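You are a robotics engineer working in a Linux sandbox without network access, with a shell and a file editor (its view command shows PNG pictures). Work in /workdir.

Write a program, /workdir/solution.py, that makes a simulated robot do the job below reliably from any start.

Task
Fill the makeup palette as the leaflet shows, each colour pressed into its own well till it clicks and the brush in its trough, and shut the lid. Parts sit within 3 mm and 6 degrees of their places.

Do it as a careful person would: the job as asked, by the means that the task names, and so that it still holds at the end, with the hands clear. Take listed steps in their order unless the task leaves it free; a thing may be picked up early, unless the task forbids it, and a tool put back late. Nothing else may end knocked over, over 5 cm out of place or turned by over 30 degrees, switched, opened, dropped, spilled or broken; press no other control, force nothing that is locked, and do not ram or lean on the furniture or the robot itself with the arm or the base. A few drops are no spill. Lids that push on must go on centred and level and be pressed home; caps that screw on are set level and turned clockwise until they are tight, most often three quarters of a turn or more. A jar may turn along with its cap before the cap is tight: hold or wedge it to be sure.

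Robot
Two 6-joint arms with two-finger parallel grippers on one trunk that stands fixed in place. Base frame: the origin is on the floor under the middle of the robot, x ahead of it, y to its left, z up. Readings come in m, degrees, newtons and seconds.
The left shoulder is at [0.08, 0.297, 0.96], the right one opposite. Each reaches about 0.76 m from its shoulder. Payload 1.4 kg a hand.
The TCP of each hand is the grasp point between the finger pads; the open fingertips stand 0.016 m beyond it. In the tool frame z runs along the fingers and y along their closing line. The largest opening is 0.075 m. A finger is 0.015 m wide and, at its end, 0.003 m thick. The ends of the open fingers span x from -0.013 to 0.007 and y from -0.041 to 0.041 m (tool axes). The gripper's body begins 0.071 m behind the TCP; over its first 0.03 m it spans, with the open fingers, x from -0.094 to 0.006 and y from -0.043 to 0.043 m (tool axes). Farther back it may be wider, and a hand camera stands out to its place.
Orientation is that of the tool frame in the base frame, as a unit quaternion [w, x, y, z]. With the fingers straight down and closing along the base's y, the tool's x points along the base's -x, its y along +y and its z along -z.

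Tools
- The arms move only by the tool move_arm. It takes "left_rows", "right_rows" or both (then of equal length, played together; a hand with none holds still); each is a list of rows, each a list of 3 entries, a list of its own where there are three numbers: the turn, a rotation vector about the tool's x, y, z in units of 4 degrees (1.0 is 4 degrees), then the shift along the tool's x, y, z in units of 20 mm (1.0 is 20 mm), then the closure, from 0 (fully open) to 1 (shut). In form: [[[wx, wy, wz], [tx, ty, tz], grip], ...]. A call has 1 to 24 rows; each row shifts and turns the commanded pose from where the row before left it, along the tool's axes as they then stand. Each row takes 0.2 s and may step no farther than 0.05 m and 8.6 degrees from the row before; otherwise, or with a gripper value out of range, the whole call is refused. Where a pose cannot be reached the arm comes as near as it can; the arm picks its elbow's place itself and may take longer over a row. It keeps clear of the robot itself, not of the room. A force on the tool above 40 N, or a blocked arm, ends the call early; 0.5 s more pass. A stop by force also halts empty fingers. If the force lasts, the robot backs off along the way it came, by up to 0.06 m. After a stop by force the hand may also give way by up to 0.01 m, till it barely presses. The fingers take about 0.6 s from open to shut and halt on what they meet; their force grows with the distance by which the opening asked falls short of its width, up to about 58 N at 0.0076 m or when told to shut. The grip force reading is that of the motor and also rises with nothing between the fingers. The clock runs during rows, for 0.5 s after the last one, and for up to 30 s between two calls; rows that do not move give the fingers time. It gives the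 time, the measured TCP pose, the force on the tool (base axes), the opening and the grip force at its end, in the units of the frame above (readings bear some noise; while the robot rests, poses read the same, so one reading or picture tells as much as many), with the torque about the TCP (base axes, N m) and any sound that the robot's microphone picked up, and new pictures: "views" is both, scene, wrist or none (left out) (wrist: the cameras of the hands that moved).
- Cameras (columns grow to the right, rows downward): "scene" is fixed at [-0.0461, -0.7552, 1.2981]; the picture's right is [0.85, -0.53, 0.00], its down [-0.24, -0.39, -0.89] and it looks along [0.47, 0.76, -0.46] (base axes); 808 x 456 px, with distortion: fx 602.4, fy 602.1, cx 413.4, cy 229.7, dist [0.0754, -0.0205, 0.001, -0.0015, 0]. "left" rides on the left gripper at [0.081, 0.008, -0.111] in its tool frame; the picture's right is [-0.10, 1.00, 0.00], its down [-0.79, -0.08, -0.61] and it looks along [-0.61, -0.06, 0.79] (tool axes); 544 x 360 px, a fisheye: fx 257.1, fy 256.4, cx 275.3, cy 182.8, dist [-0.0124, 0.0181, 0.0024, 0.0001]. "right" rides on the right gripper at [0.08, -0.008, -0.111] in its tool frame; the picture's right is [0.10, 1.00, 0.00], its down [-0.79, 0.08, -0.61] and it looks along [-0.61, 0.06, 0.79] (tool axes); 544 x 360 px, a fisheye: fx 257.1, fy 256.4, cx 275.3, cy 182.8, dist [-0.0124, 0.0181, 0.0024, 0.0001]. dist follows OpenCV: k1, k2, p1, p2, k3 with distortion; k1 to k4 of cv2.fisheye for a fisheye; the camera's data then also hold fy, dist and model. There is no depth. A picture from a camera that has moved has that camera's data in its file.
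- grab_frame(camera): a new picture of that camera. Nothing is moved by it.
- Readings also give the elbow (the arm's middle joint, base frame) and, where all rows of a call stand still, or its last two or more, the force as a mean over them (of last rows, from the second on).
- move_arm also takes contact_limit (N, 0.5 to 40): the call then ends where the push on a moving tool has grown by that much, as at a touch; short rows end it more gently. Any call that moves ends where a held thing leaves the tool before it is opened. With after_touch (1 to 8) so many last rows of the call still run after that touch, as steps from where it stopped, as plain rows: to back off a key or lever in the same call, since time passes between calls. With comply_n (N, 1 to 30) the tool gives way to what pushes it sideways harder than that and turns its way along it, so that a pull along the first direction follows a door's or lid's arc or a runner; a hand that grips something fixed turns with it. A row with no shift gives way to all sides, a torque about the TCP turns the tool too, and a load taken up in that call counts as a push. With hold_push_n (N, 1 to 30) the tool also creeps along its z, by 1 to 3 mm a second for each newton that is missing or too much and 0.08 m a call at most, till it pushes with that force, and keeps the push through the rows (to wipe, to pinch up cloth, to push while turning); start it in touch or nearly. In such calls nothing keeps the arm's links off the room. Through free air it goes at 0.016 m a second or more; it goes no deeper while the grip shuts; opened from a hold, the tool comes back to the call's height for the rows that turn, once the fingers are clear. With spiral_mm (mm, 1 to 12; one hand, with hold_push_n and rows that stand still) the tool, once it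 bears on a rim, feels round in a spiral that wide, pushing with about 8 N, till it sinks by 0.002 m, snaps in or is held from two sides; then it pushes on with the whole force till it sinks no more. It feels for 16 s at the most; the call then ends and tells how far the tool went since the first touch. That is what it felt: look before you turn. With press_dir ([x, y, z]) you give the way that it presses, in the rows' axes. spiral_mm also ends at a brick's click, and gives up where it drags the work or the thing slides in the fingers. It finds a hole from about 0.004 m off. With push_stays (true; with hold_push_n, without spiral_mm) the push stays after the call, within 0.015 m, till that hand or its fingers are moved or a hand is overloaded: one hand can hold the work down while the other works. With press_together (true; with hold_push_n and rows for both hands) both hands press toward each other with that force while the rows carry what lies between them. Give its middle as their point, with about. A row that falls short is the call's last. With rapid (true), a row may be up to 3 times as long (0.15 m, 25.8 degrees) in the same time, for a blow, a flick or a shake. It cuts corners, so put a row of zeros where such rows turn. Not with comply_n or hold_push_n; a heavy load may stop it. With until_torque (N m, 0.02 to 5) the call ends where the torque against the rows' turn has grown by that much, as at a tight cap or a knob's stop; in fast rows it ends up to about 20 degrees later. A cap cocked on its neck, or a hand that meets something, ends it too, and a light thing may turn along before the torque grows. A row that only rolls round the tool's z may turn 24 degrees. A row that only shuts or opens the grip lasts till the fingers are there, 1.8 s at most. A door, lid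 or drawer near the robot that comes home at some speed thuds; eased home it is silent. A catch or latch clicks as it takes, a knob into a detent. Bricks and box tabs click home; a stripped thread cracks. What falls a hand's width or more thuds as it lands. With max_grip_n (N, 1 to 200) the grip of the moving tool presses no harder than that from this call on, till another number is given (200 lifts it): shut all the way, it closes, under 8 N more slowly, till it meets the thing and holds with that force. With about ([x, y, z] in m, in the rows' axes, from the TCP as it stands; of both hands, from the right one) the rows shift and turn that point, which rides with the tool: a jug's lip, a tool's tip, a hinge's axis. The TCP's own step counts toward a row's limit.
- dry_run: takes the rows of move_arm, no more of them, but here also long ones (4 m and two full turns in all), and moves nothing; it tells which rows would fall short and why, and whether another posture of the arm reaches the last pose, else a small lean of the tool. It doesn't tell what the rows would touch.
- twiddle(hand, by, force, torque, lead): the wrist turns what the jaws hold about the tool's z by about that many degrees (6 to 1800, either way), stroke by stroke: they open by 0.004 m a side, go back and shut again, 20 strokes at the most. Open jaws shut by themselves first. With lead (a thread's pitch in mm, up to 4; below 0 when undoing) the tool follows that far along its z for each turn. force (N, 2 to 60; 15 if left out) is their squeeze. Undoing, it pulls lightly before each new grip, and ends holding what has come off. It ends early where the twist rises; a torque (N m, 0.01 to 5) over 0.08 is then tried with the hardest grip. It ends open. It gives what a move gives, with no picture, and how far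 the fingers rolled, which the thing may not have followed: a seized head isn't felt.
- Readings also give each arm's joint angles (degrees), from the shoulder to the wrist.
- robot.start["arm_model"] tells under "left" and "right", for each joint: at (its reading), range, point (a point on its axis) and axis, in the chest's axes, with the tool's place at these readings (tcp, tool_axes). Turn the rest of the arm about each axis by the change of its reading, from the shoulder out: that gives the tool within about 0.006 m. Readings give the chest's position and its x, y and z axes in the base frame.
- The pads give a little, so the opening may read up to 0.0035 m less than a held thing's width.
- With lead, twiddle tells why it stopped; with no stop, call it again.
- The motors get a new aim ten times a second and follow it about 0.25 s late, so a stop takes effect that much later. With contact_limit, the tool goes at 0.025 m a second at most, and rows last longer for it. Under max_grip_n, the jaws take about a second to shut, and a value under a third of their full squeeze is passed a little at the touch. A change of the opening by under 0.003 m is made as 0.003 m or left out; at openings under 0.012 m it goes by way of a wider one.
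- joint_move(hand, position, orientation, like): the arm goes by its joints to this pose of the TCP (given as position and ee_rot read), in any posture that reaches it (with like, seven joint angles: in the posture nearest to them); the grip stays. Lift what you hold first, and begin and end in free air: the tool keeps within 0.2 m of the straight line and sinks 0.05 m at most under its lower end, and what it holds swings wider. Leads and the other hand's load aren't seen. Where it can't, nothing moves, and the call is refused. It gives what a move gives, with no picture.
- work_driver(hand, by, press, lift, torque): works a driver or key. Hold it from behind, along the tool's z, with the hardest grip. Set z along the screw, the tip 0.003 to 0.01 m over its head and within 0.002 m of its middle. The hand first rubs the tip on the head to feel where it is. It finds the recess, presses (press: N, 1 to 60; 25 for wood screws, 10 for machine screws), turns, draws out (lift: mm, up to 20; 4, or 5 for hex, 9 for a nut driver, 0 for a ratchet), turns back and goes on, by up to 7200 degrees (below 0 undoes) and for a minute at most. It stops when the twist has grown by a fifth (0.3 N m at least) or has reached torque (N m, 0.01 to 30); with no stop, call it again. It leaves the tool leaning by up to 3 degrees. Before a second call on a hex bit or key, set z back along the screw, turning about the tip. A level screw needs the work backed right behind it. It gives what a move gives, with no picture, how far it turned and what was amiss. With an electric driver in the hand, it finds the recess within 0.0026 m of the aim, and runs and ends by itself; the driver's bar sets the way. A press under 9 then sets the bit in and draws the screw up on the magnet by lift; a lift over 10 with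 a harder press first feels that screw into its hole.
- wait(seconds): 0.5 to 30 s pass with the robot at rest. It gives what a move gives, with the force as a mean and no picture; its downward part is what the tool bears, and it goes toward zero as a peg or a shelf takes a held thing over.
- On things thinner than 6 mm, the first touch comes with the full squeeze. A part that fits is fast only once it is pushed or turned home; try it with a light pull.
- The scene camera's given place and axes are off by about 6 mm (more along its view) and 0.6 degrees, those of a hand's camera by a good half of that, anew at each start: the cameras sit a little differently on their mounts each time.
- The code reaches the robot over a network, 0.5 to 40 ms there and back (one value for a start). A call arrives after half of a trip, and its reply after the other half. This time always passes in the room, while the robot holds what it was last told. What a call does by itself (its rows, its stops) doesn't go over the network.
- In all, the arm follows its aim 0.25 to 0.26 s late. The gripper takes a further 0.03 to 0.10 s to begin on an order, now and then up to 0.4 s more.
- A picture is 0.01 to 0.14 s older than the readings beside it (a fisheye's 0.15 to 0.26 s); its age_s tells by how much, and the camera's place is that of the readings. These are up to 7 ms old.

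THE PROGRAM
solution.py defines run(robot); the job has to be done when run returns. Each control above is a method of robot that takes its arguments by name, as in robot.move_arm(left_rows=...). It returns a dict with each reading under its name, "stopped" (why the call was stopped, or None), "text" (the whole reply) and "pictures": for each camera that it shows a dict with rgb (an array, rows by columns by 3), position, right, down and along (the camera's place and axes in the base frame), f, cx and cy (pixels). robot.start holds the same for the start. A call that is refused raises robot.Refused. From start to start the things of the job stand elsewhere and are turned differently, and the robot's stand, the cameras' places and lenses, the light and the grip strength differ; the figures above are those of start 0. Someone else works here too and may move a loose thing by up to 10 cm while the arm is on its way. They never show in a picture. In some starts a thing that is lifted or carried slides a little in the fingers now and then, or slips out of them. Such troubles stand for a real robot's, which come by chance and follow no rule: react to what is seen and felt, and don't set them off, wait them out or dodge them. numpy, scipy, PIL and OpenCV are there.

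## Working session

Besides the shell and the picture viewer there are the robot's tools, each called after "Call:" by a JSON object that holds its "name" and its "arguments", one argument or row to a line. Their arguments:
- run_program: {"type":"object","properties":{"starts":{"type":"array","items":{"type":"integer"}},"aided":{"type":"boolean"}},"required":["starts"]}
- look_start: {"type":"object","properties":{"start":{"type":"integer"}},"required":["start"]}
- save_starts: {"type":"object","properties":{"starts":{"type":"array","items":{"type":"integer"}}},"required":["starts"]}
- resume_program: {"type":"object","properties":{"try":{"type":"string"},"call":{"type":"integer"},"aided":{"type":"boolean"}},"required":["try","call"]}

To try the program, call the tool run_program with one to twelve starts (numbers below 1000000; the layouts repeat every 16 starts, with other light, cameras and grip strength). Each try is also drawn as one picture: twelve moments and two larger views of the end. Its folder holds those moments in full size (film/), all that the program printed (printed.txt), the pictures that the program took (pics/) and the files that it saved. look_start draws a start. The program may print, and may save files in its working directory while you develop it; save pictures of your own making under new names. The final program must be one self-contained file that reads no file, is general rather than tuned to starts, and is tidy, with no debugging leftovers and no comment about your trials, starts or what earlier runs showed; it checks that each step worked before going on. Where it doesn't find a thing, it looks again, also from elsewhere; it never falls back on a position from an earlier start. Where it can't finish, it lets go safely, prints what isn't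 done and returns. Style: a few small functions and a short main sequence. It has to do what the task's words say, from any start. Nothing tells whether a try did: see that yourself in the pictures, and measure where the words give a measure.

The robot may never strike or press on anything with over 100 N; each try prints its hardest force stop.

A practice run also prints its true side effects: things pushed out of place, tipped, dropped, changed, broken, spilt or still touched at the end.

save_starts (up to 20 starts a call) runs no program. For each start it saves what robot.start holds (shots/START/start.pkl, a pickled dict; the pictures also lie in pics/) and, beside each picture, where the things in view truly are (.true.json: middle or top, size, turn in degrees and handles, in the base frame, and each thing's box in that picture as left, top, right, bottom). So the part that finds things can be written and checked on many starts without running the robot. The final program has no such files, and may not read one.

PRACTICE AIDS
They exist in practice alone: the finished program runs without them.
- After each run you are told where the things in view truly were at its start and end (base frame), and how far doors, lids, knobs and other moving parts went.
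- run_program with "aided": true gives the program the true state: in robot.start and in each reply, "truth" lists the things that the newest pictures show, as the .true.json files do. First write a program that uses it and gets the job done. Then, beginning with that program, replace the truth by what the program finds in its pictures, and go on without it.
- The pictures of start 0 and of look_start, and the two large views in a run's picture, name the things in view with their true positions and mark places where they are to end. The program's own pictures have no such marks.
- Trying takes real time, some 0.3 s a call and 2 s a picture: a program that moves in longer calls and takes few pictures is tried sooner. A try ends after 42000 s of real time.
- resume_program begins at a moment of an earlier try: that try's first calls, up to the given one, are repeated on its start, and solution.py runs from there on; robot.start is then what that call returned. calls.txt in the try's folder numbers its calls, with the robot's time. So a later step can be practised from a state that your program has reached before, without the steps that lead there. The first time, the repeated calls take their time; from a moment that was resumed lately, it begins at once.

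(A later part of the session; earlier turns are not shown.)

```bash
cd /workdir && cat src/j_things.py
```

```text
# ---------------------------------------------------------------- finding the pans and the brush

YAWS = {"square": rad(np.arange(0, 90, 10)), "round": np.zeros(1), "brush": rad(np.arange(0, 360, 4))}
LEVEL, RESTING = [0.005, 0.005, 0.0015, 0.015, 0.015, 0.15], [0.004, 0.004, 0.0002, 0.004, 0.004, 0.1]
GRIPPED = [0.0015, 0.0005, 0.001, 0.01, 0.015, 0.01]


def table_mask(view, scene):
    palette = box(scene.palette, (-0.122, -0.074, 0), (0.122, 0.078, PALETTE_TOP))
    return view.clear_of([palette, leaflet_box(scene.leaflet), ROBOT_BASE[0], *scene.seated_boxes(),
                          *lid_bars(scene.palette, scene.lid)])


def contrast_between(a, b):
    """Difference of two colours, in which a change of hue counts more than shade does."""
    d = np.log((a + 10) / (b + 10))
    return np.linalg.norm(d - 0.6 * d.mean(-1, keepdims=True), axis=-1)


def peaks(top, score, least, count):
    score = cv2.GaussianBlur(score.astype(np.float32), (0, 0), 0.8) * top.valid
    found = (score > least) & (score == cv2.dilate(score, np.ones((13, 13))))
    return top.points[found][np.argsort(-score[found])][:count]


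def blobs(view, mask, *area):
    """Where pans may lie, ringed by edges and calm within; and where the brush's small dark tip may be."""
    top = Map(view, TABLE + 0.011, 0.002, mask, *area)
    top.valid &= np.linalg.norm(top.points - view.eye, axis=-1) < 0.68
    log = np.log(top.rgb + 10)
    light, slopes, ring = log.mean(2), np.gradient(log, axis=(0, 1)), 0
    for way in circle(1 / top.step, 0, 8)[:4, :2]:
        step = np.linalg.norm(np.tensordot(unit(way), slopes, 1), axis=-1).clip(0, 0.25) ** 0.5 * top.valid
        for side in (way, -way):
            calm, *rim = (np.roll(step, np.round(r * side).astype(int), (0, 1)) for r in (0.006, 0.013, 0.015, 0.017, 0.019))
            ring += (np.max(rim, 0) - calm) / 8
    wide, narrow = (cv2.GaussianBlur(light, (0, 0), width / top.step) for width in (0.012, 0.003))
    return peaks(top, ring, 0.04, 20), peaks(top, wide - narrow, 0.08, 30)


def pan_score(view, mask, shape, poses):
    """How well the picture's edges run along those of a pan, for poses that are turned alike."""
    eye = apply(inv(poses[0]), view.eye)
    edges = thing_edges(shape, eye)
    rise = np.where(facing(edges, eye), np.minimum(np.abs(edges[:, 2] - PAN_RIM / 2) / -0.008, 0), 0.7)
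    across = 0.0014 * (edges[:, 6:] + np.outer(rise, UP))
    inner, outer = (view.project(apply(poses, edges[:, :3] + d)) for d in (-across, across))
    seen = within(mask, inner) & within(mask, outer)
    step = np.sqrt(np.minimum(contrast_between(sample(view.rgb, inner), sample(view.rgb, outer)), 0.5))
    return (step * seen).sum(1) / np.maximum(seen.sum(1), 0.7 * len(edges))


def brush_score(view, mask, poses):
    """How well the picture shows a pale handle, a copper ferrule and a dark tip, for each pose."""
    def colours(points):
        uv = view.project(apply(poses, points))
        return np.where(within(mask, uv)[..., None], np.log(sample(view.rgb, uv) + 5), np.nan)
    across = [(0, HEIGHT)] + [(y, z) for y in (-0.0095, 0.0095) for z in (0, HEIGHT)]
    handle = colours([(x, y, z) for x in np.linspace(-0.047, 0.014, 5) for y, z in across]).reshape(-1, 5, 5, 3)
    light = handle.mean(-1)
    ridge = np.nan_to_num(light[..., 0] - np.maximum(light[..., 1:3].min(-1), light[..., 3:].min(-1)))
    ferrule, tip, *beside = np.swapaxes(colours([(0.028, 0, 0.009), (0.044, 0, 0.008), (0.044, 0.019, 0.004),
                                                 (0.044, -0.019, 0.004), (0.076, 0, 0.004)]), 0, 1)
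    dark = np.fmin.reduce(np.mean(beside, -1)) - tip.mean(-1)
    red = (ferrule - np.fmax.reduce(handle[:, :, 0], 1)) @ [1, 0, -1]
    parts = np.nan_to_num([ridge.clip(-0.2, 0.3).mean(1) * 3, dark.clip(0, 0.8), red.clip(0, 0.4) * 1.5])
    return np.cbrt(parts.clip(0).prod(0))


def score_of(view, mask, shape, poses):
    return brush_score(view, mask, poses) if shape == "brush" else pan_score(view, mask, shape, poses)


def scan(view, mask, shape, point):
    """Score and pose with which a thing fits a blob best. The brush's blob is its dark end."""
    steps = np.arange(-0.009, 0.01, 0.003)
    shifts = frame(p=[(point[0] + x, point[1] + y, TABLE) for x in steps for y in steps])
    poses = spin(2, YAWS[shape])[:, None] @ shift(-0.043 * (shape == "brush"))
    poses = (shifts @ poses).reshape(1 if shape == "brush" else len(poses), -1, 4, 4)
    scores = np.array([score_of(view, mask, shape, turned) for turned in poses])
    return scores.max(), poses.reshape(-1, 4, 4)[scores.argmax()]


def fit_thing(view, mask, shape, start, spread=LEVEL, reaches=(4, 3, 2)):
    return Fit(view, view.rgb, mask, lambda eye, reach: thing_edges(shape, eye), start, spread, reaches)


def refit(view, mask, shape, pose, spread, radius):
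    """The best of the fits begun around a pose, or None if it is poor."""
    steps = np.arange(-radius, radius + 0.001, 0.004)
    fit = max((fit_thing(view, mask, shape, shift(x, y) @ pose, spread) for x in steps for y in steps),
              key=lambda fit: fit.merit * min(fit.seen.mean(), 0.6))
    return fit.pose if fit.quality > 0.6 and fit.seen.mean() > 0.3 else None


def identify(view, mask, point, shapes):
    """The thing at a blob, with its colour against the table's and a weight for how well it is seen; or None."""
    def colour(points):
        uv = view.project(apply(fit.pose, points))
        seen = within(mask, uv)
        return np.median(sample(view.rgb, uv[seen]) + 3, 0) if seen.mean() > 0.25 else np.full(3, np.nan)
    best, found = 0.2, None
    for shape in shapes:
        score, pose = scan(view, mask, shape, point)
        if score > 0.24:
            fit = fit_thing(view, mask, shape, pose)
            merit = fit.quality * (score if shape == "brush" else score_of(view, mask, shape, fit.pose[None])[0])
            tone = 100 * colour(circle(0.006, HEIGHT, 8)[:, :3]) / colour(circle(HALF[shape][0] + 0.022, 0, 24)[:, :3])
            if merit > best and fit.quality > 0.62 and fit.seen.mean() > 0.6 and np.isfinite(tone).all():
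                best, found = merit, Thing(shape, levelled(fit.pose), tone)
                found.range = np.linalg.norm(view.eye - fit.pose[:3, 3])
                found.weight = (fit.quality - 0.55) * fit.seen.mean() ** 2 / max(found.range, 0.3) ** 2 / 4
    return found


def sightings(view, scene, *area):
    mask, found = table_mask(view, scene), []
    for points, shapes in zip(blobs(view, mask, *area), (("square", "round"), ("brush",))):
        for point in points:
            if all(np.linalg.norm(point - thing.pose[:3, 3]) > 0.028 for thing in found):
                found += filter(None, [identify(view, mask, point, shapes)])
    return found


def merge(sighted):
    """One thing for each group of sightings at the same place, the surest first."""
    sighted, things = sorted(sighted, key=lambda thing: -thing.weight), []
    while sighted:
        group = [thing for thing in sighted if gap(thing.pose, sighted[0].pose) < 0.028]
        sighted = [thing for thing in sighted if thing not in group]
        shape = max(HALF, key=lambda shape: sum(thing.weight for thing in group if thing.shape == shape))
        group = [thing for thing in group if thing.shape == shape]
        weights = [thing.weight for thing in group]
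        x, y = np.average([thing.pose[:2, 3] for thing in group], 0, weights)
        things.append(Thing(shape, lying(x, y, heading(group[0].pose)), np.median([thing.colour for thing in group], 0)))
        things[-1].weight = sum(weights)
    return sorted(things, key=lambda thing: -thing.weight)


def assign(things, printed_colours):
    """The things in the order of their wells, or None if some are missing."""
    pans = [thing for thing in things if thing.shape != "brush" and thing.weight > 0.3]
    brushes = [thing for thing in things if thing.shape == "brush" and thing.weight > 0.3]
    if len(pans) < 12 or not brushes:
        return None
    seen = np.array([thing.colour for thing in pans])
    doubt = [[0.3 * (thing.shape != shape) + 0.1 / thing.weight for thing in pans] for shape in SHAPES[:12]]
    chosen = np.arange(12)
    for _ in range(4):
        wanted = (printed_colours - printed_colours.mean(0)) / printed_colours.std(0) * seen[chosen].std(0)
        wanted = np.maximum(wanted + seen[chosen].mean(0), 5)
        miss = contrast_between(wanted[:, None], seen)
        wells, chosen = linear_sum_assignment(miss + doubt)
    if miss[wells, chosen].max() < 0.4:
        return [Thing(shape, pans[i].pose, pans[i].colour) for shape, i in zip(SHAPES, chosen)] + brushes[:1]


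def notice(view, scene, *area):
    """Move the loose things to where the view shows them; gives those that it shows."""
    things, seen = scene.loose(), sightings(view, scene, *area)
    cost = np.ones((len(things), len(seen)))
    for (i, thing), (j, other) in itertools.product(enumerate(things), enumerate(seen)):
        way = gap(thing.pose, other.pose)
        if (thing.shape == "brush") == (other.shape == "brush") and (way < 0.03 or thing.lost or way < 0.13):
            cost[i, j] = contrast_between(thing.colour, other.colour) + 0.15 * (thing.shape != other.shape) + \
                (way > 0.03) * (0.1 + 0.04 / other.weight)
    pairs = [(things[i], seen[j]) for i, j in zip(*linear_sum_assignment(cost.clip(0, 0.45))) if cost[i, j] < 0.4]
    for thing, other in pairs:
        if other.shape == thing.shape and (other.range < 0.35 or thing.lost or gap(thing.pose, other.pose) > 0.03):
            thing.move_to(other.pose)
    return [thing for thing, other in pairs if other.shape == thing.shape]


def around(pose, radius):
    return pose[:2, 3] - radius, pose[:2, 3] + radius


def notice_on_palette(view, scene, thing):
    """Move a fallen thing to where the view shows a patch of its colour on the palette; tells whether there is one."""
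    mask = view.clear_of(lid_bars(scene.palette, scene.lid))
    top = Map(view, TABLE + 0.02, 0.002, mask, *around(scene.palette, 0.18))
    outside = (np.abs(apply(inv(scene.palette), top.points)[..., :2]) - PALETTE_HALF).max(-1)
    table, palette, found = top.valid & (outside > 0.02), top.valid & (outside < 0.002), []
    if not (table.any() and palette.any()):
        return False
    tone = 100 * top.rgb / np.median(top.rgb[table], 0)
    rivals = [np.median(tone[palette], 0)] + [other.colour for other in scene.things if other.seated]
    own, *others = (contrast_between(tone, colour) for colour in [thing.colour] + rivals)
    lead = (np.min(others, 0) - own) / (contrast_between(np.array(rivals), thing.colour).min() + 0.01)
    alike, way = lead.clip(0, 1) * (own < 0.6) * palette, np.linalg.norm(top.points - thing.fallen, axis=-1)
    for yaw in YAWS[thing.shape]:
        x, y = top.local(0.06, yaw)
        beyond = np.maximum(np.abs(x) - min(HALF[thing.shape][0], HANDLE / 2), np.abs(y) - HALF[thing.shape][1])
        score = correlate(alike, ((beyond < 0) - 0.6 * ((beyond > 0.005) & (beyond < 0.011))) / (beyond < 0).sum())
        score -= 2 * way
        found.append((score.max(), *top.points.reshape(-1, 3)[score.argmax(), :2], yaw))
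    score, *place = max(found)
    if score > 0.3:
        thing.pose, thing.lost = lying(*place, TABLE + PALETTE_TOP), False
    return score > 0.3


def lies_in_well(view, scene, k):
    def top_edges(eye, reach):
        edges = thing_edges(SHAPES[k], eye)
        return edges[edges[:, 2] > 0.01]
    place = scene.palette @ seat(k)
    fit = Fit(view, view.rgb, view.clear_of(lid_bars(scene.palette, scene.lid)), top_edges, place, LEVEL, (4, 3, 2))
    return fit.quality > 0.75 and (np.abs(between(place, fit.pose)[[0, 1, 5]]) < (0.006, 0.0035, 0.07)).all()


def check_load(view, arm):
    """Learn from the view how the load sits between the fingers, where it may have slid; tells whether it did."""
    def fit_at(x, z):
        fit = fit_thing(view, view.open, arm.load.shape, view.tool @ arm.held @ shift(x, 0, z), GRIPPED)
        return fit, np.hypot(x, 1.5 * z)
    fits = [fit_at(x, z) for x in np.arange(-0.008, 0.009, 0.004) for z in (-0.003, 0, 0.003)]
    fit, way = max(fits, key=lambda pair: pair[0].merit * (1 - 28 * pair[1]))
    good = fit.quality > 0.7 + 15 * way
    if good:
        arm.held = inv(view.tool) @ fit.pose
    return good
```

```bash
cd /workdir && cat src/k_travel.py src/n_main.py
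```

```text
# ---------------------------------------------------------------- getting about

def headroom(scene, arm, q):
    """Angle left to the joints' ends, and distance of arm and load from all else, in each posture."""
    poses, boxes = forward(arm.side, q), scene.obstacles(arm.side, scene.palette) + [TABLE_TOP]
    room, free = margins(scene, arm.side, poses, arm.opening, boxes)
    if arm.load:
        S = thing_spheres(arm.load.shape)
        free = np.minimum(free, clearance(apply(poses @ arm.held, S[:, :3]), S[:, 3], boxes) + 0.005)
    return room, free


def leg_costs(scene, arm, starts, ends, least):
    """Cost of moving the joints straight from each start to its end, coming no nearer to anything than least."""
    counts = (np.abs(ends - starts) @ [0.5, 0.45, 0.35, 0.25, 0.25, 0.12] / 0.02).astype(int) + 1
    leg = np.repeat(np.arange(len(counts)), counts)
    part = np.concatenate([(np.arange(n) + 0.5) / n for n in counts])[:, None]
    room, free = headroom(scene, arm, starts[leg] * (1 - part) + ends[leg] * part)
    return np.bincount(leg, 1 + 8 * np.clip(1 - free / 0.03, 0, 1.5) ** 2 + (room < rad(7)) + BARRED * (free < least)), counts


BARRED = 1000


def route(scene, arm, goal):
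    """Joint angles of the stations on a clear way to the goal."""
    ends = inverse(arm.side, np.array([arm.pose, goal]))
    least = min(0.006, headroom(scene, arm, ends)[1].min() - 0.002)
    cost, length = leg_costs(scene, arm, ends[:1], ends[1:], least)
    if cost < length + 5:
        return ends
    stations = [PARKED[arm.side]]
    for T in (arm.pose, goal):
        inward = unit((SHOULDER[arm.side] - T[:3, 3]) * [1, 1, 0])
        stations += [frame(p=h * (UP + k * inward)) @ T for h in (0.025, 0.06, 0.12, 0.18) for k in (0, 0.7)]
        stations += [backed(T, 0.04), T @ shift(z=-0.06)]
    stations = inverse(arm.side, np.array(stations))
    for count in (14, 60):
        more = np.vstack([stations, ends.mean(0) + scene.rng.normal(0, 0.3, (count, 6)) * [1, 1, 1, 1, 0.3, 1]])
        nodes = np.vstack([ends, more[headroom(scene, arm, more)[1] > max(least, 0)]])
        a, b = np.triu_indices(len(nodes), 1)
        costs = np.zeros((len(nodes),) * 2)
        costs[a, b] = leg_costs(scene, arm, nodes[a], nodes[b], least)[0] + 3
        total, previous = dijkstra(costs, directed=False, indices=1, return_predecessors=True)
        if total[0] < BARRED:
            way = [0]
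            while way[-1] != 1:
                way.append(previous[way[-1]])
            return nodes[way]
    raise Trouble("no clear way")


def travel(scene, arm, goal):
    stations, poses = route(scene, arm, goal), []
    for a, b in zip(stations, stations[1:]):
        d = between(*forward(arm.side, np.array([a, b])))
        count = int(max(np.linalg.norm(d[:3]) / 0.03, np.linalg.norm(d[3:]) / rad(7), np.abs(b - a).max() / rad(7))) + 1
        poses += list(forward(arm.side, a + np.r_[np.arange(1, count + 1) - 0.3, count][:, None] / count * (b - a)))
    arm.follow(poses)


def park(scene, arm):
    if np.linalg.norm(between(arm.pose, PARKED[arm.side]) * [1, 1, 1, 0.1, 0.1, 0.1]) > 0.03:
        travel(scene, arm, PARKED[arm.side])


def take_arm(scene, side):
    """The arm of this side, with the other one out of its way."""
    park(scene, scene.arms[SIDES[side == "left"]])
    return scene.arms[side]


# ---------------------------------------------------------------- looking about

SURVEY = ((0.25, 0.27, 0, -6), (0.44, 0.27, 0, 12), (0.44, 0.25, -50, 15), (0.42, 0.08, -25, 12), (0.26, 0.06, -20, -3))


def look(scene, arm):
    view = arm.look()
    if arm.opening > 0.02:
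        see_fingers(view, scene.calibration)
    return view


def tour(scene):
    """Views of the whole table from high above it."""
    views = []
    for side, mirror in zip(SIDES, (1, -1)):
        arm = take_arm(scene, side)
        arm.grip(MAX_OPENING)
        for x, y, yaw, tilt in SURVEY:
            x, y = (x, y) + scene.rng.uniform(-0.01, 0.01, 2)
            travel(scene, arm, shift(x, mirror * y, 0.98) @ pointing(rad(mirror * yaw), rad(tilt)))
            views.append(look(scene, arm))
    return views


def look_at(scene, points, weights=1, nearest=0.27):
    """A view from a place, picked from many at random, that shows the points as well as may be."""
    best = (-np.inf,)
    screens = [*lid_bars(scene.palette, scene.lid), leaflet_box(scene.leaflet), palette_box(scene.palette), ROBOT_BASE[0]]
    for side, arm in scene.arms.items():
        places = points[scene.rng.integers(len(points), size=300)] * [1, 1, 0] + \
            scene.rng.uniform((-0.22, -0.15, 0.86), (0.08, 0.15, 1.0), (300, 3))
        toward = np.arctan2(*(places - SHOULDER[side]).T[1::-1])
        poses = frame(p=places) @ pointing(toward + scene.rng.uniform(-1.4, 1.4, 300), scene.rng.uniform(-0.3, 0.8, 300))
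        room = cv2.erode(np.pad(arm.outlook.open[1:-1, 1:-1], 1).astype(np.uint8), np.ones((21, 21))) > 0
        costs = strain(scene, side, poses, MAX_OPENING, scene.obstacles(side, scene.palette))
        for T, cost in zip(poses[costs < 0.3], costs[costs < 0.3]):
            eye = (T @ scene.calibration.mount(side))[:3, 3]
            shown = within(room, arm.outlook.project(apply(arm.outlook.tool @ inv(T), points)))
            shown &= ~blocked(eye, points - eye, screens, 0.93)
            score = np.sum(weights * shown / np.maximum(np.linalg.norm(points - eye, axis=1), nearest))
            best = max(best, (score * (1 - cost) * scene.rng.uniform(0.9, 1), side, T), key=lambda plan: plan[0])
    if best[0] <= 0:
        raise Trouble("no place to look from")
    arm = take_arm(scene, best[1])
    arm.grip(MAX_OPENING)
    travel(scene, arm, best[2])
    view = look(scene, arm)
    check_palette(view, scene, arm)
    return view


def patch(pose, radius):
    """Points of the table around a pose."""
    return apply(levelled(pose), np.vstack([circle(r, HEIGHT, 8)[:, :3] for r in (radius / 2, radius)]))


def unseen(scene, views):
    """Points of the table near the palette, weighted by how poorly the views have shown them."""
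    points = patch(scene.palette, 0)[0] + [(x, y, 0) for x, y in itertools.product(np.arange(-0.39, 0.4, 0.025), repeat=2)]
    points = points[(points[:, 0] > 0.19) & (points[:, 0] < 0.76) & (np.abs(points[:, 1]) < 0.46)]
    rims = (points[:, None] + circle(0.016, 0, 4)[:, :3])
    shown = sum(within(table_mask(view, scene), view.project(rims)).all(1) /
                np.linalg.norm(points - view.eye, axis=1) ** 2 for view in views)
    free = clearance(points[:, None], np.zeros(1), [palette_box(scene.palette), leaflet_box(scene.leaflet)]) > 0.015
    free &= apply(inv(scene.leaflet), points)[:, 2] > 0
    return points[free], np.exp(-shown[free] / 4)


def find_palette(scene):
    for _ in range(3):
        views = tour(scene)
        if locate_palette(views, scene.calibration, scene.empty):
            scene.palette_lost = False
            return views
    raise Trouble("palette not found")


def find_colours(scene, views):
    """The colour for each well, read from the leaflet."""
    for _ in range(3):
        scene.leaflet = locate_leaflet(views)
        if scene.leaflet is None:
            views += tour(scene)
            continue
        size, colours = max((read_leaflet(view, scene.leaflet) for view in views), key=lambda reading: reading[0])
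        if size > 3.5:
            return colours
        views.append(look_at(scene, apply(scene.leaflet, PRINT_EDGES[-1][:, :3]) + 0.02 * scene.leaflet[:3, 2]))
    raise Trouble("leaflet not read")


def find_things(scene, views, colours):
    """Look closer, and from other sides, till there is a thing for each well."""
    sighted = [thing for view in views for thing in sightings(view, scene)]
    for more in range(12):
        things = merge(sighted)
        found = assign([thing for thing in things if thing.weight > (0.8 if more < 6 else 0.3)], colours)
        if found:
            return found
        points, weights = unseen(scene, views)
        for thing in things:
            weights[np.linalg.norm(points - thing.pose[:3, 3], axis=1) < 0.03] += thing.weight * (thing.weight < 0.8) * 3
        views.append(look_at(scene, points[weights > 0.2], weights[weights > 0.2]))
        sighted += sightings(views[-1], scene)
    raise Trouble("pans or brush not found")


def survey(scene):
    for arm in scene.arms.values():
        arm.slide(PARKED[arm.side], 0.04)
    views = find_palette(scene)
    scene.things = find_things(scene, views, find_colours(scene, views))
    scene.map_ground()


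def find_again(scene, thing):
    for radius in (0.08, 0.12, 0.12, 0.2, 0.2):
        view = look_at(scene, patch(thing.pose, radius))
        if thing in notice(view, scene) or thing.fallen is not None and notice_on_palette(view, scene, thing):
            return
    if not any([thing in notice(view, scene) for view in tour(scene)]):
        raise Trouble("a thing is not to be found")


# ---------------------------------------------------------------- the job

def make_room(scene):
    """Drag the palette to a better place, if there is one; tells whether it did."""
    plan = plan_drag(scene, scene.rng)
    if plan:
        palettes, side, rib, cleared = plan
        for k in cleared:
            _, spot, carry = plan_relay(scene, k, palettes, scene.rng)
            if spot is None:
                raise Trouble("there is no room for the palette")
            relay(scene, scene.things[k], spot, carry)
        drag(scene, take_arm(scene, side), palettes, rib)
    return bool(plan)


def work_toward(scene, k):
    """Put thing k into its well, or else do what has to come first."""
    thing = scene.things[k]
    if worth_dragging(scene, k) and make_room(scene):
        return
    taking, setting = taking_costs(scene, thing, scene.palette), setting_costs(scene, k, scene.palette)
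    carry = match(thing.shape, taking, setting)
    if carry[0] > taking_cost(scene, thing, scene.palette) + setting.min() + 0.8:
        cost, *plan = plan_relay(scene, k, [scene.palette], scene.rng)
        if cost < carry[0]:
            return relay(scene, thing, *plan)
    if not np.isfinite(carry[0]):
        thing.lost = True
        raise Trouble("a thing or its well is out of reach")
    fill(scene, k, carry)


def free_hands(scene):
    """Get both hands empty and into free air."""
    for arm in scene.arms.values():
        if arm.load:
            arm.grip(0)
            if arm.opening < HELD_OPENING[arm.load.shape] - 0.004:
                arm.load.fall(arm.pose @ arm.held)
                arm.load = None
        if arm.adrift or arm.pose[2, 3] < TABLE + 0.05:
            arm.lift(0.04)
            arm.find_command()
        if arm.load:
            put_by(scene, arm)


def next_step(scene):
    free_hands(scene)
    strays = [thing for thing in scene.things if thing.lost or thing.fallen is not None]
    if not scene.things:
        survey(scene)
    elif scene.palette_lost:
        find_palette(scene)
    elif strays:
        (find_again if strays[0].lost else rescue)(scene, strays[0])
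    elif scene.open_wells:
        k = scene.open_wells[0]
        (press_home if scene.things[k].seated else work_toward)(scene, k)
    else:
        shut_lid(scene)


def withdraw(scene):
    free_hands(scene)
    for arm in scene.arms.values():
        park(scene, arm)


def worked(robot, step, scene):
    try:
        step(scene)
    except (Trouble, robot.Refused) as trouble:
        print("Trouble:", trouble)
        return False
    return True


def run(robot):
    calibration = Calibration(robot.start)
    scene = Scene(calibration, {side: Arm(robot, side, calibration) for side in SIDES})
    steps = np.zeros(len(WELLS) + 1)
    while scene.lid and steps.max() < 25:
        steps[len(scene.open_wells)] += 1
        worked(robot, next_step, scene)
    clear = any(worked(robot, withdraw, scene) for _ in range(4))
    undone = [f"well {k + 1} ({SHAPES[k]})" for k in scene.open_wells] + ["the lid"] * bool(scene.lid)
    undone += [] if clear else ["drawing the arms back"]
    print("Not done: " + ", ".join(undone) if undone else "The palette is filled and shut.")
```

```bash
cd /workdir && cat src/f_room.py src/b_pictures.py src/c_models.py rl.py t3.py t7.py sv.py
```

```text
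# ---------------------------------------------------------------- keeping clear of the room

def beads(a, b, count):
    """Spheres (x, y, z, radius) strung from a to b."""
    return np.linspace(a, b, count)


FINGER = np.vstack([beads((0.003, 0.0015, 0.013, 0.004), (0.003 + x / 5, 0.004, 0.0, 0.0065), 3) for x in (0, -0.06)] +
                   [beads((x / 3, 0.006, -0.012, 0.009), (x, 0.012, -0.058, 0.016), 4) for x in (-0.004, -0.042, -0.08)])
HAND = np.vstack([beads((x, -0.026, -0.088, 0.024), (x, 0.026, -0.088, 0.024), 3) for x in (-0.076, -0.044, -0.012)] +
                 [beads((-0.044, 0, -0.12, 0.04), (-0.044, 0, -0.165, 0.04), 3), [(-0.08, 0, -0.166, 0.036)],
                  beads((0.01, 0, -0.125, 0.016), (0.06, 0, -0.125, 0.016), 3), [(0.083, 0, -0.114, 0.02)]])
WRIST = beads((0, 0, 0, 0.042), (0, 0, -0.074, 0.042), 3)
FOREARM = beads((0, 0, 0.03, 0.055), (0.22, 0, 0.06, 0.04), 6)
UPPER_ARM = beads((0, 0, 0.08, 0.05), (0, 0, 0.264, 0.055), 4)


def arm_spheres(side, q, opening):
    """Centres and radii of spheres that cover an arm."""
    frames, finger = links(side, q), FINGER + [0, opening / 2, 0, 0]
    parts = ((6, np.vstack([finger, finger * [1, -1, 1, 1], HAND])), (3, WRIST), (2, FOREARM), (1, UPPER_ARM))
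    return np.concatenate([apply(frames[k], S[:, :3]) for k, S in parts], -2), np.concatenate([S[:, 3] for _, S in parts])


def box(T, low, high):
    """Pose of the middle and half size of a box given by two corners in the frame T."""
    low, high = np.array(low, float), np.array(high, float)
    return T @ frame(p=(low + high) / 2), (high - low) / 2


def clearance(centres, radii, boxes):
    """Least distance between the spheres of each posture and the boxes, up to 0.05 m."""
    least = np.full(len(centres), 0.05)
    low, high = centres.min(0, initial=9) - radii[:, None], centres.max(0, initial=-9) + radii[:, None]
    for T, half in boxes:
        reach = np.abs(T[:3, :3]) @ half + 0.05
        near = ((low < T[:3, 3] + reach) & (high > T[:3, 3] - reach)).all(1)
        if near.any():
            outside = np.maximum(np.abs((centres[:, near] - T[:3, 3]) @ T[:3, :3]) - half, 0)
            least = np.minimum(least, (np.sqrt(np.einsum("...i,...i", outside, outside)) - radii[near]).min(1))
    return least


def lid_frame(palette, angle):
    """Frame on the hinge with y out along the lid and z away from its outer face."""
    return palette @ shift(0, *HINGE) @ spin(0, -angle) @ spin(2, np.pi)


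def lid_box(palette, angle):
    return box(lid_frame(palette, angle), (-0.122, 0, -0.002), (0.122, LID_LENGTH + 0.006, LID_THICKNESS))


def lid_bars(palette, angle):
    """The frame around the lid's clear pane."""
    T = lid_frame(palette, angle)
    return [box(T, (x - 0.008, 0, -0.001), (x + 0.008, LID_LENGTH, 0.016)) for x in (-0.115, 0.115)] + \
        [box(T, (-0.12, y - 0.009, -0.001), (0.12, y + 0.009, 0.016)) for y in (LID_LENGTH - 0.008, 0.007)]


def palette_box(palette):
    return box(palette, (*np.negative(PALETTE_HALF), 0), (*PALETTE_HALF, WELL_FLOOR + HEIGHT))


def thing_box(shape, pose):
    hx, hy = HALF[shape]
    return box(pose, (-hx, -hy, 0), (hx, hy, HEIGHT))


def thing_spheres(shape):
    return beads((-0.048, 0, 0.0065, 0.009), (0.048, 0, 0.0065, 0.009), 7) if shape == "brush" else \
        np.array([[x, y, 0.0065, 0.009] for x in (-0.008, 0.008) for y in (-0.008, 0.008)])


ROBOT_BASE = [box(np.eye(4), (-0.3, -0.42, TABLE), (0.161, 0.42, 0.857))] + \
             [box(shift(0.06, y), (-0.05, -0.05, 0), (0.05, 0.05, 0.93)) for y in (0.3, -0.3)]
TABLE_TOP = box(np.eye(4), (0, -1, 0), (2, 1, TABLE))
PARKED = {side: shift(0.24, SHOULDER[side][1], 1.0) @ DOWN for side in SIDES}


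class Thing:
    """A pan or the brush. It is seated once it lies in its well and fast once it has been pressed home.

    While it may be lying on the palette, fallen holds the place where it fell."""

    def __init__(self, shape, pose, colour):
        self.shape, self.pose, self.colour = shape, pose, colour
        self.seated, self.fast, self.lost, self.fallen = False, False, False, None
        self.failed = np.zeros((len(SIDES), len(GRIPS[shape]), 1))

    def move_to(self, pose):
        """Of the poses that look the same as this one, take the one that is turned least."""
        change = heading(pose) - heading(self.pose)
        period = {"square": np.pi / 2, "round": 1e-6, "brush": 2 * np.pi}[self.shape]
        self.pose, self.lost, self.fallen = pose @ spin(2, wrap(change, period) - change), False, None

    def fall(self, pose):
        self.pose, self.seated, self.lost, self.fallen = levelled(pose), False, True, levelled(pose)[:3, 3]


class Scene:
    """What stands where. things[k] is the one that belongs in well k."""

    def __init__(self, calibration, arms):
        self.calibration, self.arms, self.rng = calibration, arms, np.random.default_rng(0)
        self.things, self.leaflet, self.lid, self.palette_lost = [], None, LID_OPEN, True
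        self.ground = np.array([[0.3, -0.3], [0.3, 0.26], [0.5, 0]], np.float32)

    @property
    def empty(self):
        return [k for k in range(len(WELLS)) if not (self.things and self.things[k].seated)]

    @property
    def open_wells(self):
        return [k for k in range(len(WELLS)) if not (self.things and self.things[k].fast)]

    @property
    def palette(self):
        return self.calibration.palette()

    def loose(self, but=None):
        away = [but] + [arm.load for arm in self.arms.values()]
        return [thing for thing in self.things if not thing.seated and thing not in away]

    def loose_boxes(self, but):
        return [thing_box(thing.shape, thing.pose) for thing in self.loose(but)]

    def seated_boxes(self):
        return [thing_box(thing.shape, self.palette @ seat(k)) for k, thing in enumerate(self.things) if thing.seated]

    def map_ground(self):
        """Only the area among the things is taken to be table."""
        points = [apply(thing.pose, corners(thing.shape)) for thing in self.things]
        points += [apply(self.palette, box_corners(*PALETTE_HALF, 0, 0)), apply(self.leaflet, LEAFLET_FOOT)]
        self.ground = cv2.convexHull(np.vstack(points)[:, :2].astype(np.float32))[:, 0]

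    def inland(self, points):
        return min(cv2.pointPolygonTest(self.ground, (float(x), float(y)), True) for x, y, _ in points)

    def furniture(self, side):
        """The robot, the leaflet, and whatever may stand beside the table."""
        other = PARKED[SIDES[side == "left"]][1, 3]
        right, left = min(self.ground[:, 1].min() - 0.15, -0.5), max(self.ground[:, 1].max() + 0.09, 0.38)
        boxes = [box(shift(y=other), (0, -0.07, 0.97), (0.34, 0.07, 1.4)),
                 box(shift(y=left), (0, 0, 0), (1, 1, 2)), box(shift(y=right), (0, -1, 0), (1, 0, 2))]
        return boxes + ROBOT_BASE + ([] if self.leaflet is None else [leaflet_box(self.leaflet)])

    def at_palette(self, side, palette):
        """What a hand that works in the palette has to keep clear of, and what only its fingers may meet."""
        return self.furniture(side) + [lid_box(palette, self.lid)] * int(self.lid > 0.3), [palette_box(palette)]

    def obstacles(self, side, palette, but=None):
        return self.furniture(side) + [lid_box(palette, self.lid), palette_box(palette)] + \
            self.loose_boxes(but)


def leaflet_box(leaflet):
    return box(leaflet, (-LEAFLET_HALF[0] - 0.005, -LEAFLET_HALF[1], -0.03), (*np.add(LEAFLET_HALF, 0.005), 0.005))


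# ---------------------------------------------------------------- pictures

def camera_pose(pic):
    axes = np.array([pic["right"], pic["down"], pic["along"]], float).T
    return frame(Rotation.from_matrix(axes).as_matrix(), pic["position"])


def finger_corners(opening):
    """Corners of each of the two fingers in the tool frame."""
    slices = ((0.016, (-0.002, 0.007), 0.003), (-0.01, (-0.022, 0.007), 0.011), (-0.061, (-0.092, 0.007), 0.025))
    one = np.array([[x, opening / 2 + y, z] for z, xs, thick in slices for x in xs for y in (0, thick)])
    return one, one * [1, -1, 1]


def bent(pic, angle):
    """Distance from the middle of a fisheye's picture, in focal lengths, of a ray at this angle."""
    return angle * np.polyval(np.r_[pic["dist"][::-1], 1], angle ** 2)


def pixel_rays(pic):
    v, u = np.indices(pic["rgb"].shape[:2])
    flat = np.stack([(u - pic["cx"]) / pic["f"], (v - pic["cy"]) / pic["fy"]], -1)
    angles = np.linspace(0, 1.5, 50)
    angle = np.interp(np.linalg.norm(flat, axis=-1, keepdims=True), bent(pic, angles), angles)
    return np.concatenate([unit(flat) * np.sin(angle), np.cos(angle)], -1).astype(np.float32)


def blocked(eye, rays, boxes, reach=np.inf):
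    """Which rays from the eye meet one of the boxes within reach times their length."""
    hit = np.zeros(rays.shape[:-1], bool)
    for T, half in boxes:
        start, way = (eye - T[:3, 3]) @ T[:3, :3], 1 / (rays @ T[:3, :3] + 1e-12)
        enter, leave = (-start * way - half * np.abs(way)).max(-1), (-start * way + half * np.abs(way)).min(-1)
        hit |= (enter < leave) & (leave > 0) & (enter < reach)
    return hit


class View:
    """A hand camera's picture, with the poses of camera and tool in the base frame."""

    def __init__(self, pic, side, joints, lag, opening, calibration):
        self.pic, self.side, self.joints, self.lag, self.opening = pic, side, joints, lag, opening
        self.rgb = cv2.GaussianBlur(pic["rgb"].astype(np.float32), (0, 0), 0.7)
        self.grey = self.rgb.max(2)
        self.rays = pixel_rays(pic)
        self.lens = self.rays[..., 2] > np.cos(1.02)
        self.place(calibration)

    def place(self, calibration):
        self.tool = calibration.tool(self.side, self.joints, self.lag)
        self.camera = self.tool @ calibration.mount(self.side)
        self.to_camera, self.eye = inv(self.camera), self.camera[:3, 3]
        body = list(itertools.product((0.008, -0.09), (-0.046, 0.046), (-0.06, -0.13)))
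        parts = [apply(self.tool, P) for P in (*finger_corners(self.opening), body)]
        self.open = self.lens & ~self.cover(parts, 4)

    def project(self, P):
        C = apply(self.to_camera, P)
        r = np.hypot(C[..., 0], C[..., 1]) + 1e-12
        scale = bent(self.pic, np.arctan2(r, C[..., 2])) / r
        return C[..., :2] * scale[..., None] * [self.pic["f"], self.pic["fy"]] + [self.pic["cx"], self.pic["cy"]]

    def clear_of(self, boxes):
        """Mask of the pixels that show neither the hand nor any of the boxes."""
        return self.open & ~blocked(self.eye, self.rays @ self.camera[:3, :3].T, boxes)

    def cover(self, bodies, margin=0):
        """Mask of the pixels that convex bodies, given by their corners, take up."""
        mask = np.zeros(self.grey.shape, np.uint8)
        for P in bodies:
            hull = cv2.convexHull(np.clip(self.project(P), -2000, 2000).astype(np.float32))
            cv2.fillConvexPoly(mask, np.round(hull).astype(np.int32), 1)
        return cv2.dilate(mask, cv2.getStructuringElement(cv2.MORPH_ELLIPSE, (2 * margin + 1,) * 2)) > 0


def sample(image, uv):
    flat = uv.reshape(-1, 2).astype(np.float32)
    grid = np.pad(flat, ((0, -len(flat) % 512), (0, 0))).reshape(-1, 512, 2)
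    values = cv2.remap(image, grid, None, cv2.INTER_LINEAR, borderMode=cv2.BORDER_REPLICATE)
    return values.reshape((-1,) + image.shape[2:])[:len(flat)].reshape(uv.shape[:-1] + image.shape[2:])


def within(mask, uv):
    u, v = np.round(uv[..., 0]).astype(int), np.round(uv[..., 1]).astype(int)
    h, w = mask.shape
    return (u > 1) & (u < w - 2) & (v > 1) & (v < h - 2) & mask[v.clip(0, h - 1), u.clip(0, w - 1)]


def edge(a, b, outward, count):
    """Rows of (point, direction, outward normal) along a straight edge."""
    a, b = np.array(a, float), np.array(b, float)
    P = a + ((np.arange(count) + 0.5) / count)[:, None] * (b - a)
    return np.hstack([P, np.tile(unit(b - a), (count, 1)), np.tile(outward, (count, 1))])


def rectangle(hx, hy, z, nx, ny, trim=0.0015):
    return np.vstack([edge((s * hx, trim - hy, z), (s * hx, hy - trim, z), (s, 0, 0), ny) for s in (1, -1)] +
                     [edge((trim - hx, s * hy, z), (hx - trim, s * hy, z), (0, s, 0), nx) for s in (1, -1)])


def circle(radius, z, count):
    a = (np.arange(count) + 0.5) * 2 * np.pi / count
    c, s, o = np.cos(a), np.sin(a), np.zeros(count)
    return np.c_[radius * c, radius * s, o + z, -s, c, o, c, s, o]


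def facing(edges, eye):
    return ((eye - edges[:, :3]) * edges[:, 6:9]).sum(1) > 0


def edges_in_picture(view, T, edges):
    """Pixels, outward normals and tangents of a model's edges at the pose T."""
    uv, along, out = (view.project(apply(T, edges[:, :3] + 1e-4 * d)) for d in (0, edges[:, 3:6], edges[:, 6:9]))
    tangent = unit(along - uv)
    normal = tangent[..., ::-1] * [1, -1]
    return uv, normal * np.sign(((out - uv) * normal).sum(-1, keepdims=True)), tangent


def nearest_steps(image, uv, normal, tangent, reach):
    """Offset and contrast of the clearest step near each pixel: to lighter in a grey image, any in a colour one."""
    s = np.arange(-reach - 1, reach + 1.01, 0.5)
    line = uv[:, None] + s[None, :, None] * normal[:, None]
    profile = sum(sample(image, line + k * tangent[:, None]) for k in (-1.2, 0, 1.2)) / 3
    step = (profile[:, 2:] - profile[:, :-2]) / (profile.mean(1, keepdims=True) + 12)
    step = np.sqrt((step ** 2).mean(2)) if image.ndim == 3 else step
    peak = (step[:, 1:-1] >= step[:, :-2]) & (step[:, 1:-1] > step[:, 2:])
    score = np.where(peak, step[:, 1:-1], 0) * np.exp(-0.5 * (s[2:-2] / reach) ** 2)
    i = score.argmax(1) + 1
    a, b, c = (step[np.arange(len(i)), i + k] for k in (-1, 0, 1))
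    offset = s[i + 1] + 0.25 * np.clip((a - c) / np.minimum(a - 2 * b + c, -1e-6), -1, 1)
    return offset, np.where(score.max(1) > 0, b, 0)


class Fit:
    """Pose of an edge model in a view. model(eye, reach) gives its edges; spread is the doubt about the start."""

    def __init__(self, view, image, mask, model, start, spread, reaches):
        prior = np.diag((0.5 / np.asarray(spread)) ** 2)
        self.view, self.pose = view, start
        for reach in reaches:
            edges = model(apply(inv(self.pose), view.eye), reach)
            uv, normal, tangent = edges_in_picture(view, self.pose, edges)
            seen = within(mask, uv)
            offset, contrast = nearest_steps(image, uv, normal, tangent, reach)
            found, trust = uv + offset[:, None] * normal, seen * np.clip(contrast / 0.04, 0, 1) ** 2
            for k in range(3):
                poses = self.pose @ SMALL_MOVES
                pixels = view.project(apply(poses, edges[:, :3]))
                miss = ((found - pixels[0]) * normal).sum(1)
                J = ((pixels[1:] - pixels[0]) * normal).sum(2) / 1e-5
                weighted = J * trust / (1 + (miss * (1.5 + k) / reach) ** 2)
                self.information = weighted @ J.T
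                pull = weighted @ miss - prior @ between(start, self.pose)
                self.pose = nudge(self.pose, np.linalg.solve(self.information + prior, pull))
        self.edges, self.seen, self.in_camera = edges, seen, view.to_camera @ self.pose
        self.matched = seen & (trust > 0.25) & (np.abs(miss) < 1)
        self.quality = self.matched.sum() / max(seen.sum(), 1)
        self.merit = np.sqrt(contrast[self.matched].clip(0, 0.15)).sum() / max(seen.sum(), 1)


SMALL_MOVES = np.array([np.eye(4)] + [nudge(np.eye(4), 1e-5 * d) for d in np.eye(6)])

# ---------------------------------------------------------------- shapes of the things
# Each thing's frame lies in the middle of its underside. The palette's x runs toward the trough, its y toward the hinge.

PALETTE_HALF, PALETTE_TOP, WELL_FLOOR = (0.12, 0.072), 0.012, 0.006
HINGE, LID_LENGTH, LID_THICKNESS, LID_OPEN = (0.075, 0.012), 0.15, 0.02, rad(118)
WELLS = [(-0.092 + 0.046 * column, y) for y in (0.044, 0.0, -0.0447) for column in range(4)] + [(0.094, -0.001)]
HALF = {"square": (0.014, 0.014), "round": (0.015, 0.015), "brush": (0.055, 0.0065)}
HEIGHT, PAN_RIM, HANDLE = 0.013, 0.012, 0.077
SHAPES = ["square"] * 8 + ["round"] * 4 + ["brush"]
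LEAFLET_HALF, LEAFLET_SLOPE = (0.21, 0.15), rad(60.5)
LEAFLET_FOOT = np.array([[x, -LEAFLET_HALF[1], 0] for x in (-LEAFLET_HALF[0], LEAFLET_HALF[0])])


def standing(x, y, yaw):
    """Frame in the middle of a leaflet's face, from the place of its lower edge."""
    return lying(x, y, yaw) @ spin(0, LEAFLET_SLOPE) @ shift(y=LEAFLET_HALF[1])


def well_frame(palette, k):
    """Frame in the middle of a well's rim, with x toward the hinge."""
    return palette @ shift(*WELLS[k], PALETTE_TOP) @ spin(2, np.pi / 2)


def box_corners(hx, hy, low, high):
    return np.array(list(itertools.product((-hx, hx), (-hy, hy), (low, high))))


def corners(shape):
    if shape == "round":
        return np.vstack([circle(HALF[shape][0], z, 12)[:, :3] for z in (0, HEIGHT)])
    return box_corners(*HALF[shape], 0, HEIGHT)


def well_rim(k):
    rim = {"square": rectangle(0.01464, 0.01464, PALETTE_TOP, 6, 6), "round": circle(0.0163, PALETTE_TOP, 24),
           "brush": rectangle(0.0074, 0.0568, PALETTE_TOP, 2, 20)}[SHAPES[k]]
    rim[:, :2] += WELLS[k]
    return rim


RIMS = [well_rim(k) for k in range(len(WELLS))]
BRISTLES = np.vstack([edge((0.036, s * 0.0053, 0.0065), (0.05, s * 0.0048, 0.0065), (0, s, 0), 4) for s in (1, -1)] +
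                     [edge((0.0555, -0.001, 0.0065), (0.0555, 0.001, 0.0065), (1, 0, 0), 2)])


def seat(k):
    """Pose, on the palette, of the thing in well k."""
    return well_frame(np.eye(4), k) @ shift(z=WELL_FLOOR - PALETTE_TOP)


def palette_edges(eye, empty, inner):
    """The outline but for its hinge side; with inner also the empty wells' rims and the far edges of the pans."""
    outline = rectangle(0.1192, 0.0715, PALETTE_TOP, 46, 28, 0.003)
    outline[facing(outline, eye), 2] = 0
    parts, full = [outline[outline[:, 7] < 0.5]] + [RIMS[k] for k in empty if inner], np.setdiff1d(range(12), empty)
    for k in full[:12 * inner]:
        top = rectangle(0.0138, 0.0138, 0, 4, 4) if SHAPES[k] == "square" else circle(0.0148, 0, 16)
        top[:, :3] += (*WELLS[k], WELL_FLOOR + PAN_RIM)
        parts.append(top[~facing(top, eye)] * np.repeat([1, 1, -1], 3))
    edges = np.vstack(parts)
    pans = [(seat(k) @ shift(z=HEIGHT / 2), np.array([0.0135, 0.0135, 0.0055])) for k in full]
    return edges[~blocked(eye, edges[:, :3] - eye, pans, 0.97)]


def thing_edges(shape, eye):
    """A thing's silhouette, and the edges between its top and the sides in view."""
    (hx, hy), middle = np.subtract(HALF[shape], 0.0002), np.zeros(9)
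    height = HEIGHT if shape == "brush" else PAN_RIM
    if shape == "brush":
        hx, middle[0] = HANDLE / 2, HANDLE / 2 - hx
    counts, eye = (16, 3) if shape == "brush" else (8, 8), eye - middle[:3]
    top, foot = (circle(hx, z, 32) if shape == "round" else rectangle(hx, hy, z, *counts) for z in (height, 0))
    parts = [top, foot[facing(foot, eye)]]
    for sx, sy in itertools.product((-1, 1), repeat=2):
        if shape != "round" and (sx * eye[0] > hx) != (sy * eye[1] > hy):
            parts.append(edge((sx * hx, sy * hy, 0.003), (sx * hx, sy * hy, height - 0.002), (sx, sy, 0), 2))
    return np.vstack([part + middle for part in parts] + [BRISTLES] * (shape == "brush"))


def finger_edges(opening):
    """The fingers' outline as their own camera sees it, in the tool frame."""
    w = opening / 2
    return np.vstack([part for s in (1, -1) for part in (
        edge((0.007, s * (w + 0.002), 0.013), (0.007, s * (w + 0.0055), -0.006), (0, s, 0), 12),
        edge((0.007, s * (w + 0.0117), -0.025), (0.007, s * (w + 0.0221), -0.05), (0, s, 0), 12),
        edge((-0.0097, s * w, 0.012), (-0.0317, s * w, -0.02), (0, -s, 0), 14),
        edge((0.007, s * (w + 0.0005), 0.013), (0.007, s * (w + 0.002), 0.013), (0, 0, 1), 2))])


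from dev import *
import sys
def runlog(name):
    d=pickle.load(open(glob.glob(f'runs/{name}*/log.pkl')[0],'rb'));cal=Calibration(d['start'])
    def view(i):
        e=d['views'][i];cal.state=e['state'].copy();return View(e['pic'],e['side'],e['joints'],e['lag'],e['opening'],cal),e
    return d,cal,view
def crop(im,uv,w,h,sc): 
    return np.ascontiguousarray(np.rot90(cv2.getRectSubPix(im,(w*sc,h*sc),tuple(map(float,(uv+.5)*sc))),2))
def grid(ims,n):
    ims=list(ims)+[ims[0]*0]*(-len(ims)%n);cv2.imwrite('v/a.png',np.vstack([np.hstack(ims[i:i+n]) for i in range(0,len(ims),n)]))
class FA: pass
def scene_of(cal,e,seated=(),leaf=None):
    S=Scene(cal,{});S.things=[Thing(s,np.eye(4),None) for s in SHAPES]
    for k in seated: S.things[k].seated=True;S.things[k].pose=well_frame(S.palette,k)@shift(z=-.006)
    a=FA();a.load=Thing(e['shape'],None,None) if e['shape'] else None;a.held=e['held']
    S.leaflet=standing(.9,.9,0) if leaf is None else leaf
    return S,a
def up(im): return np.ascontiguousarray(np.rot90(im,2))
def calls(d,cal,side,a,b):
    """replay commanded poses; print cmd vs measured"""
    cmd=read_pose(d['start'],side);cal.state=[e for e in d['views'] if e['call']<=a+1][-1]['state']
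    for i,e in enumerate(d['log'][:b]):
        o=e['o']
        if e['name']=='joint_move' and e['kw']['hand']==side: cmd=read_pose(d['log'][i-1]['o'],side)
        rows=e['kw'].get(side+'_rows',[])
        for w,t,g in rows: cmd=nudge(cmd,np.r_[np.array(t)*.02,np.array(w)*rad(4)])
        if o.get('stopped'): cmd=read_pose(o,side)
        if i>=a:
            q=inverse(side,read_pose(o,side));qc=inverse(side,cmd);T=cal.tool(side,q,np.tanh((qc-q)/.002))
            print(i,len(rows),'p',T[:3,3]*1000,'cmd-meas',(cmd[:3,3]-read_pose(o,side)[:3,3])*1000,'dq',np.degrees(qc-q),'F',np.array(o[side+'_contact_force']),'op %.1f'%(o[side+'_opening']*1000))
# offline survey regression
from sv import *
for s in map(int,sys.argv[1:]):
    t0=time.time();cal,V,TR=load(s);ok=locate_palette(V,cal,range(13));t=[t for t in TR if t['name']=='makeup palette'][0];P=cal.palette()
    S=Scene(cal,{});S.leaflet=locate_leaflet(V);size,col=max((read_leaflet(v,S.leaflet) for v in V),key=lambda r:r[0])
    things=merge([t for v in V for t in sightings(v,S)])
    T=[t for t in TR if 'pan' in t['name'] or 'brush' in t['name']]
    near=lambda th:min(np.linalg.norm(th.pose[:2,3]-t['centre'][:2]) for t in T)<.03
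    w=sorted(th.weight for th in things if near(th));f=[th.weight for th in things if not near(th)]
    A=assign([t for t in things if t.weight>.3],col)
    print(s,ok,((P[:2,3]-t['centre'][:2])*1000).round(0),'size %.1f'%size,len(w),'true min',np.round(w[:3],2),'false max',np.round(f[:2],2),A is not None and ''.join(t.shape[0] for t in A),'%.0fs'%(time.time()-t0),flush=True)
from rl import *
import re
for r in sorted(glob.glob('runs/'+sys.argv[1]+'*')):
    d,cal,view=runlog(r[5:]);L=open(r+'/trace.txt').read().split('\n');out=[]
    places=[tuple(map(float,m)) for m in re.findall(r'\(([-.\d]+),([-.\d]+),[-\d]+\)',[l for l in L if 'find_things ->' in l][0])]
    # colours from the survey views
    S,a=scene_of(cal,d['views'][9]);sighted=[]
    for i in range(10):
        v,e=view(i);cal.state=d['views'][12]['state'].copy();v.place(cal);sighted+=sightings(v,S)
    T=merge(sighted);col=[min(T,key=lambda t:np.linalg.norm(t.pose[:2,3]-p)).colour for p in places]
    for l in L:
        if m:=re.search(r'fill (\d+)',l): k=int(m.group(1))
        if m:=re.search(r'look -> #(\d+)',l): i=int(m.group(1))
        if 'notice_on_palette' in l and len(out)<40:
            v,e=view(i);S,a=scene_of(cal,e,range(k));see_fingers(v,cal);check_palette(v,S,a)
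            for t,c in zip(S.things,col): t.colour=c
            t=[t for t in e['truth'] if ('pan' in t['name'] or 'brush' in t['name']) and t['centre'][2]>.7545];S.things[k].fallen=np.array(t[0]['centre'])+[.015,-.01,-.019];ok=notice_on_palette(v,S,S.things[k]);vis=within(v.open,v.project(np.array(t[0]['centre'])))
            out.append('%d:%s'%(k,'%.0f'%(1000*np.linalg.norm(S.things[k].pose[:2,3]-t[0]['centre'][:2])) if ok and t else ok)+('' if vis else '*'))
    print(r,*out)
from lay import *
import sys
def load(s):
    f=glob.glob(f'runs/019_start{s}/log.pkl') or glob.glob(f'runs/004_start{s}/log.pkl')
    d=pickle.load(open(f[0],'rb'));cal=Calibration(d['start']);V=[];TR={}
    for e in d['log']:
        if e['o'].get('pictures') and e.get('tag','survey') in('survey','leaflet'):
            sd=e['side'];q=inverse(sd,read_pose(e['o'],sd));lag=np.tanh((inverse(sd,e['cmd'])-q)/.002)
            V.append(View(e['o']['pictures'][sd],sd,q,lag,e['o'][sd+'_opening'],cal));see_fingers(V[-1],cal)
            for t in e['o'].get('truth',[]): TR[(t['name'],tuple(t['centre']))]=t
    for t in truth(s%16): TR[(t['name'],tuple(t['centre']))]=t
    return cal,V,list(TR.values())
STARTS=(16,17,18,19,20,22,37,39,41,42,44,45,46,47)
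if __name__=='__main__':
  for s in STARTS:
    t0=time.time();cal,V,TR=load(s);ok=locate_palette(V,cal,range(13));t=[t for t in TR if t['name']=='makeup palette'][0];P=cal.palette()
    print(s,ok,((P[:2,3]-t['centre'][:2])*1000).round(0),'%.1f'%np.degrees(wrap(heading(P)-rad(t['yaw']))),'%.0fs'%(time.time()-t0))
    pickle.dump((cal,V,TR),open(f'/tmp/sv{s}.pkl','wb'))
```

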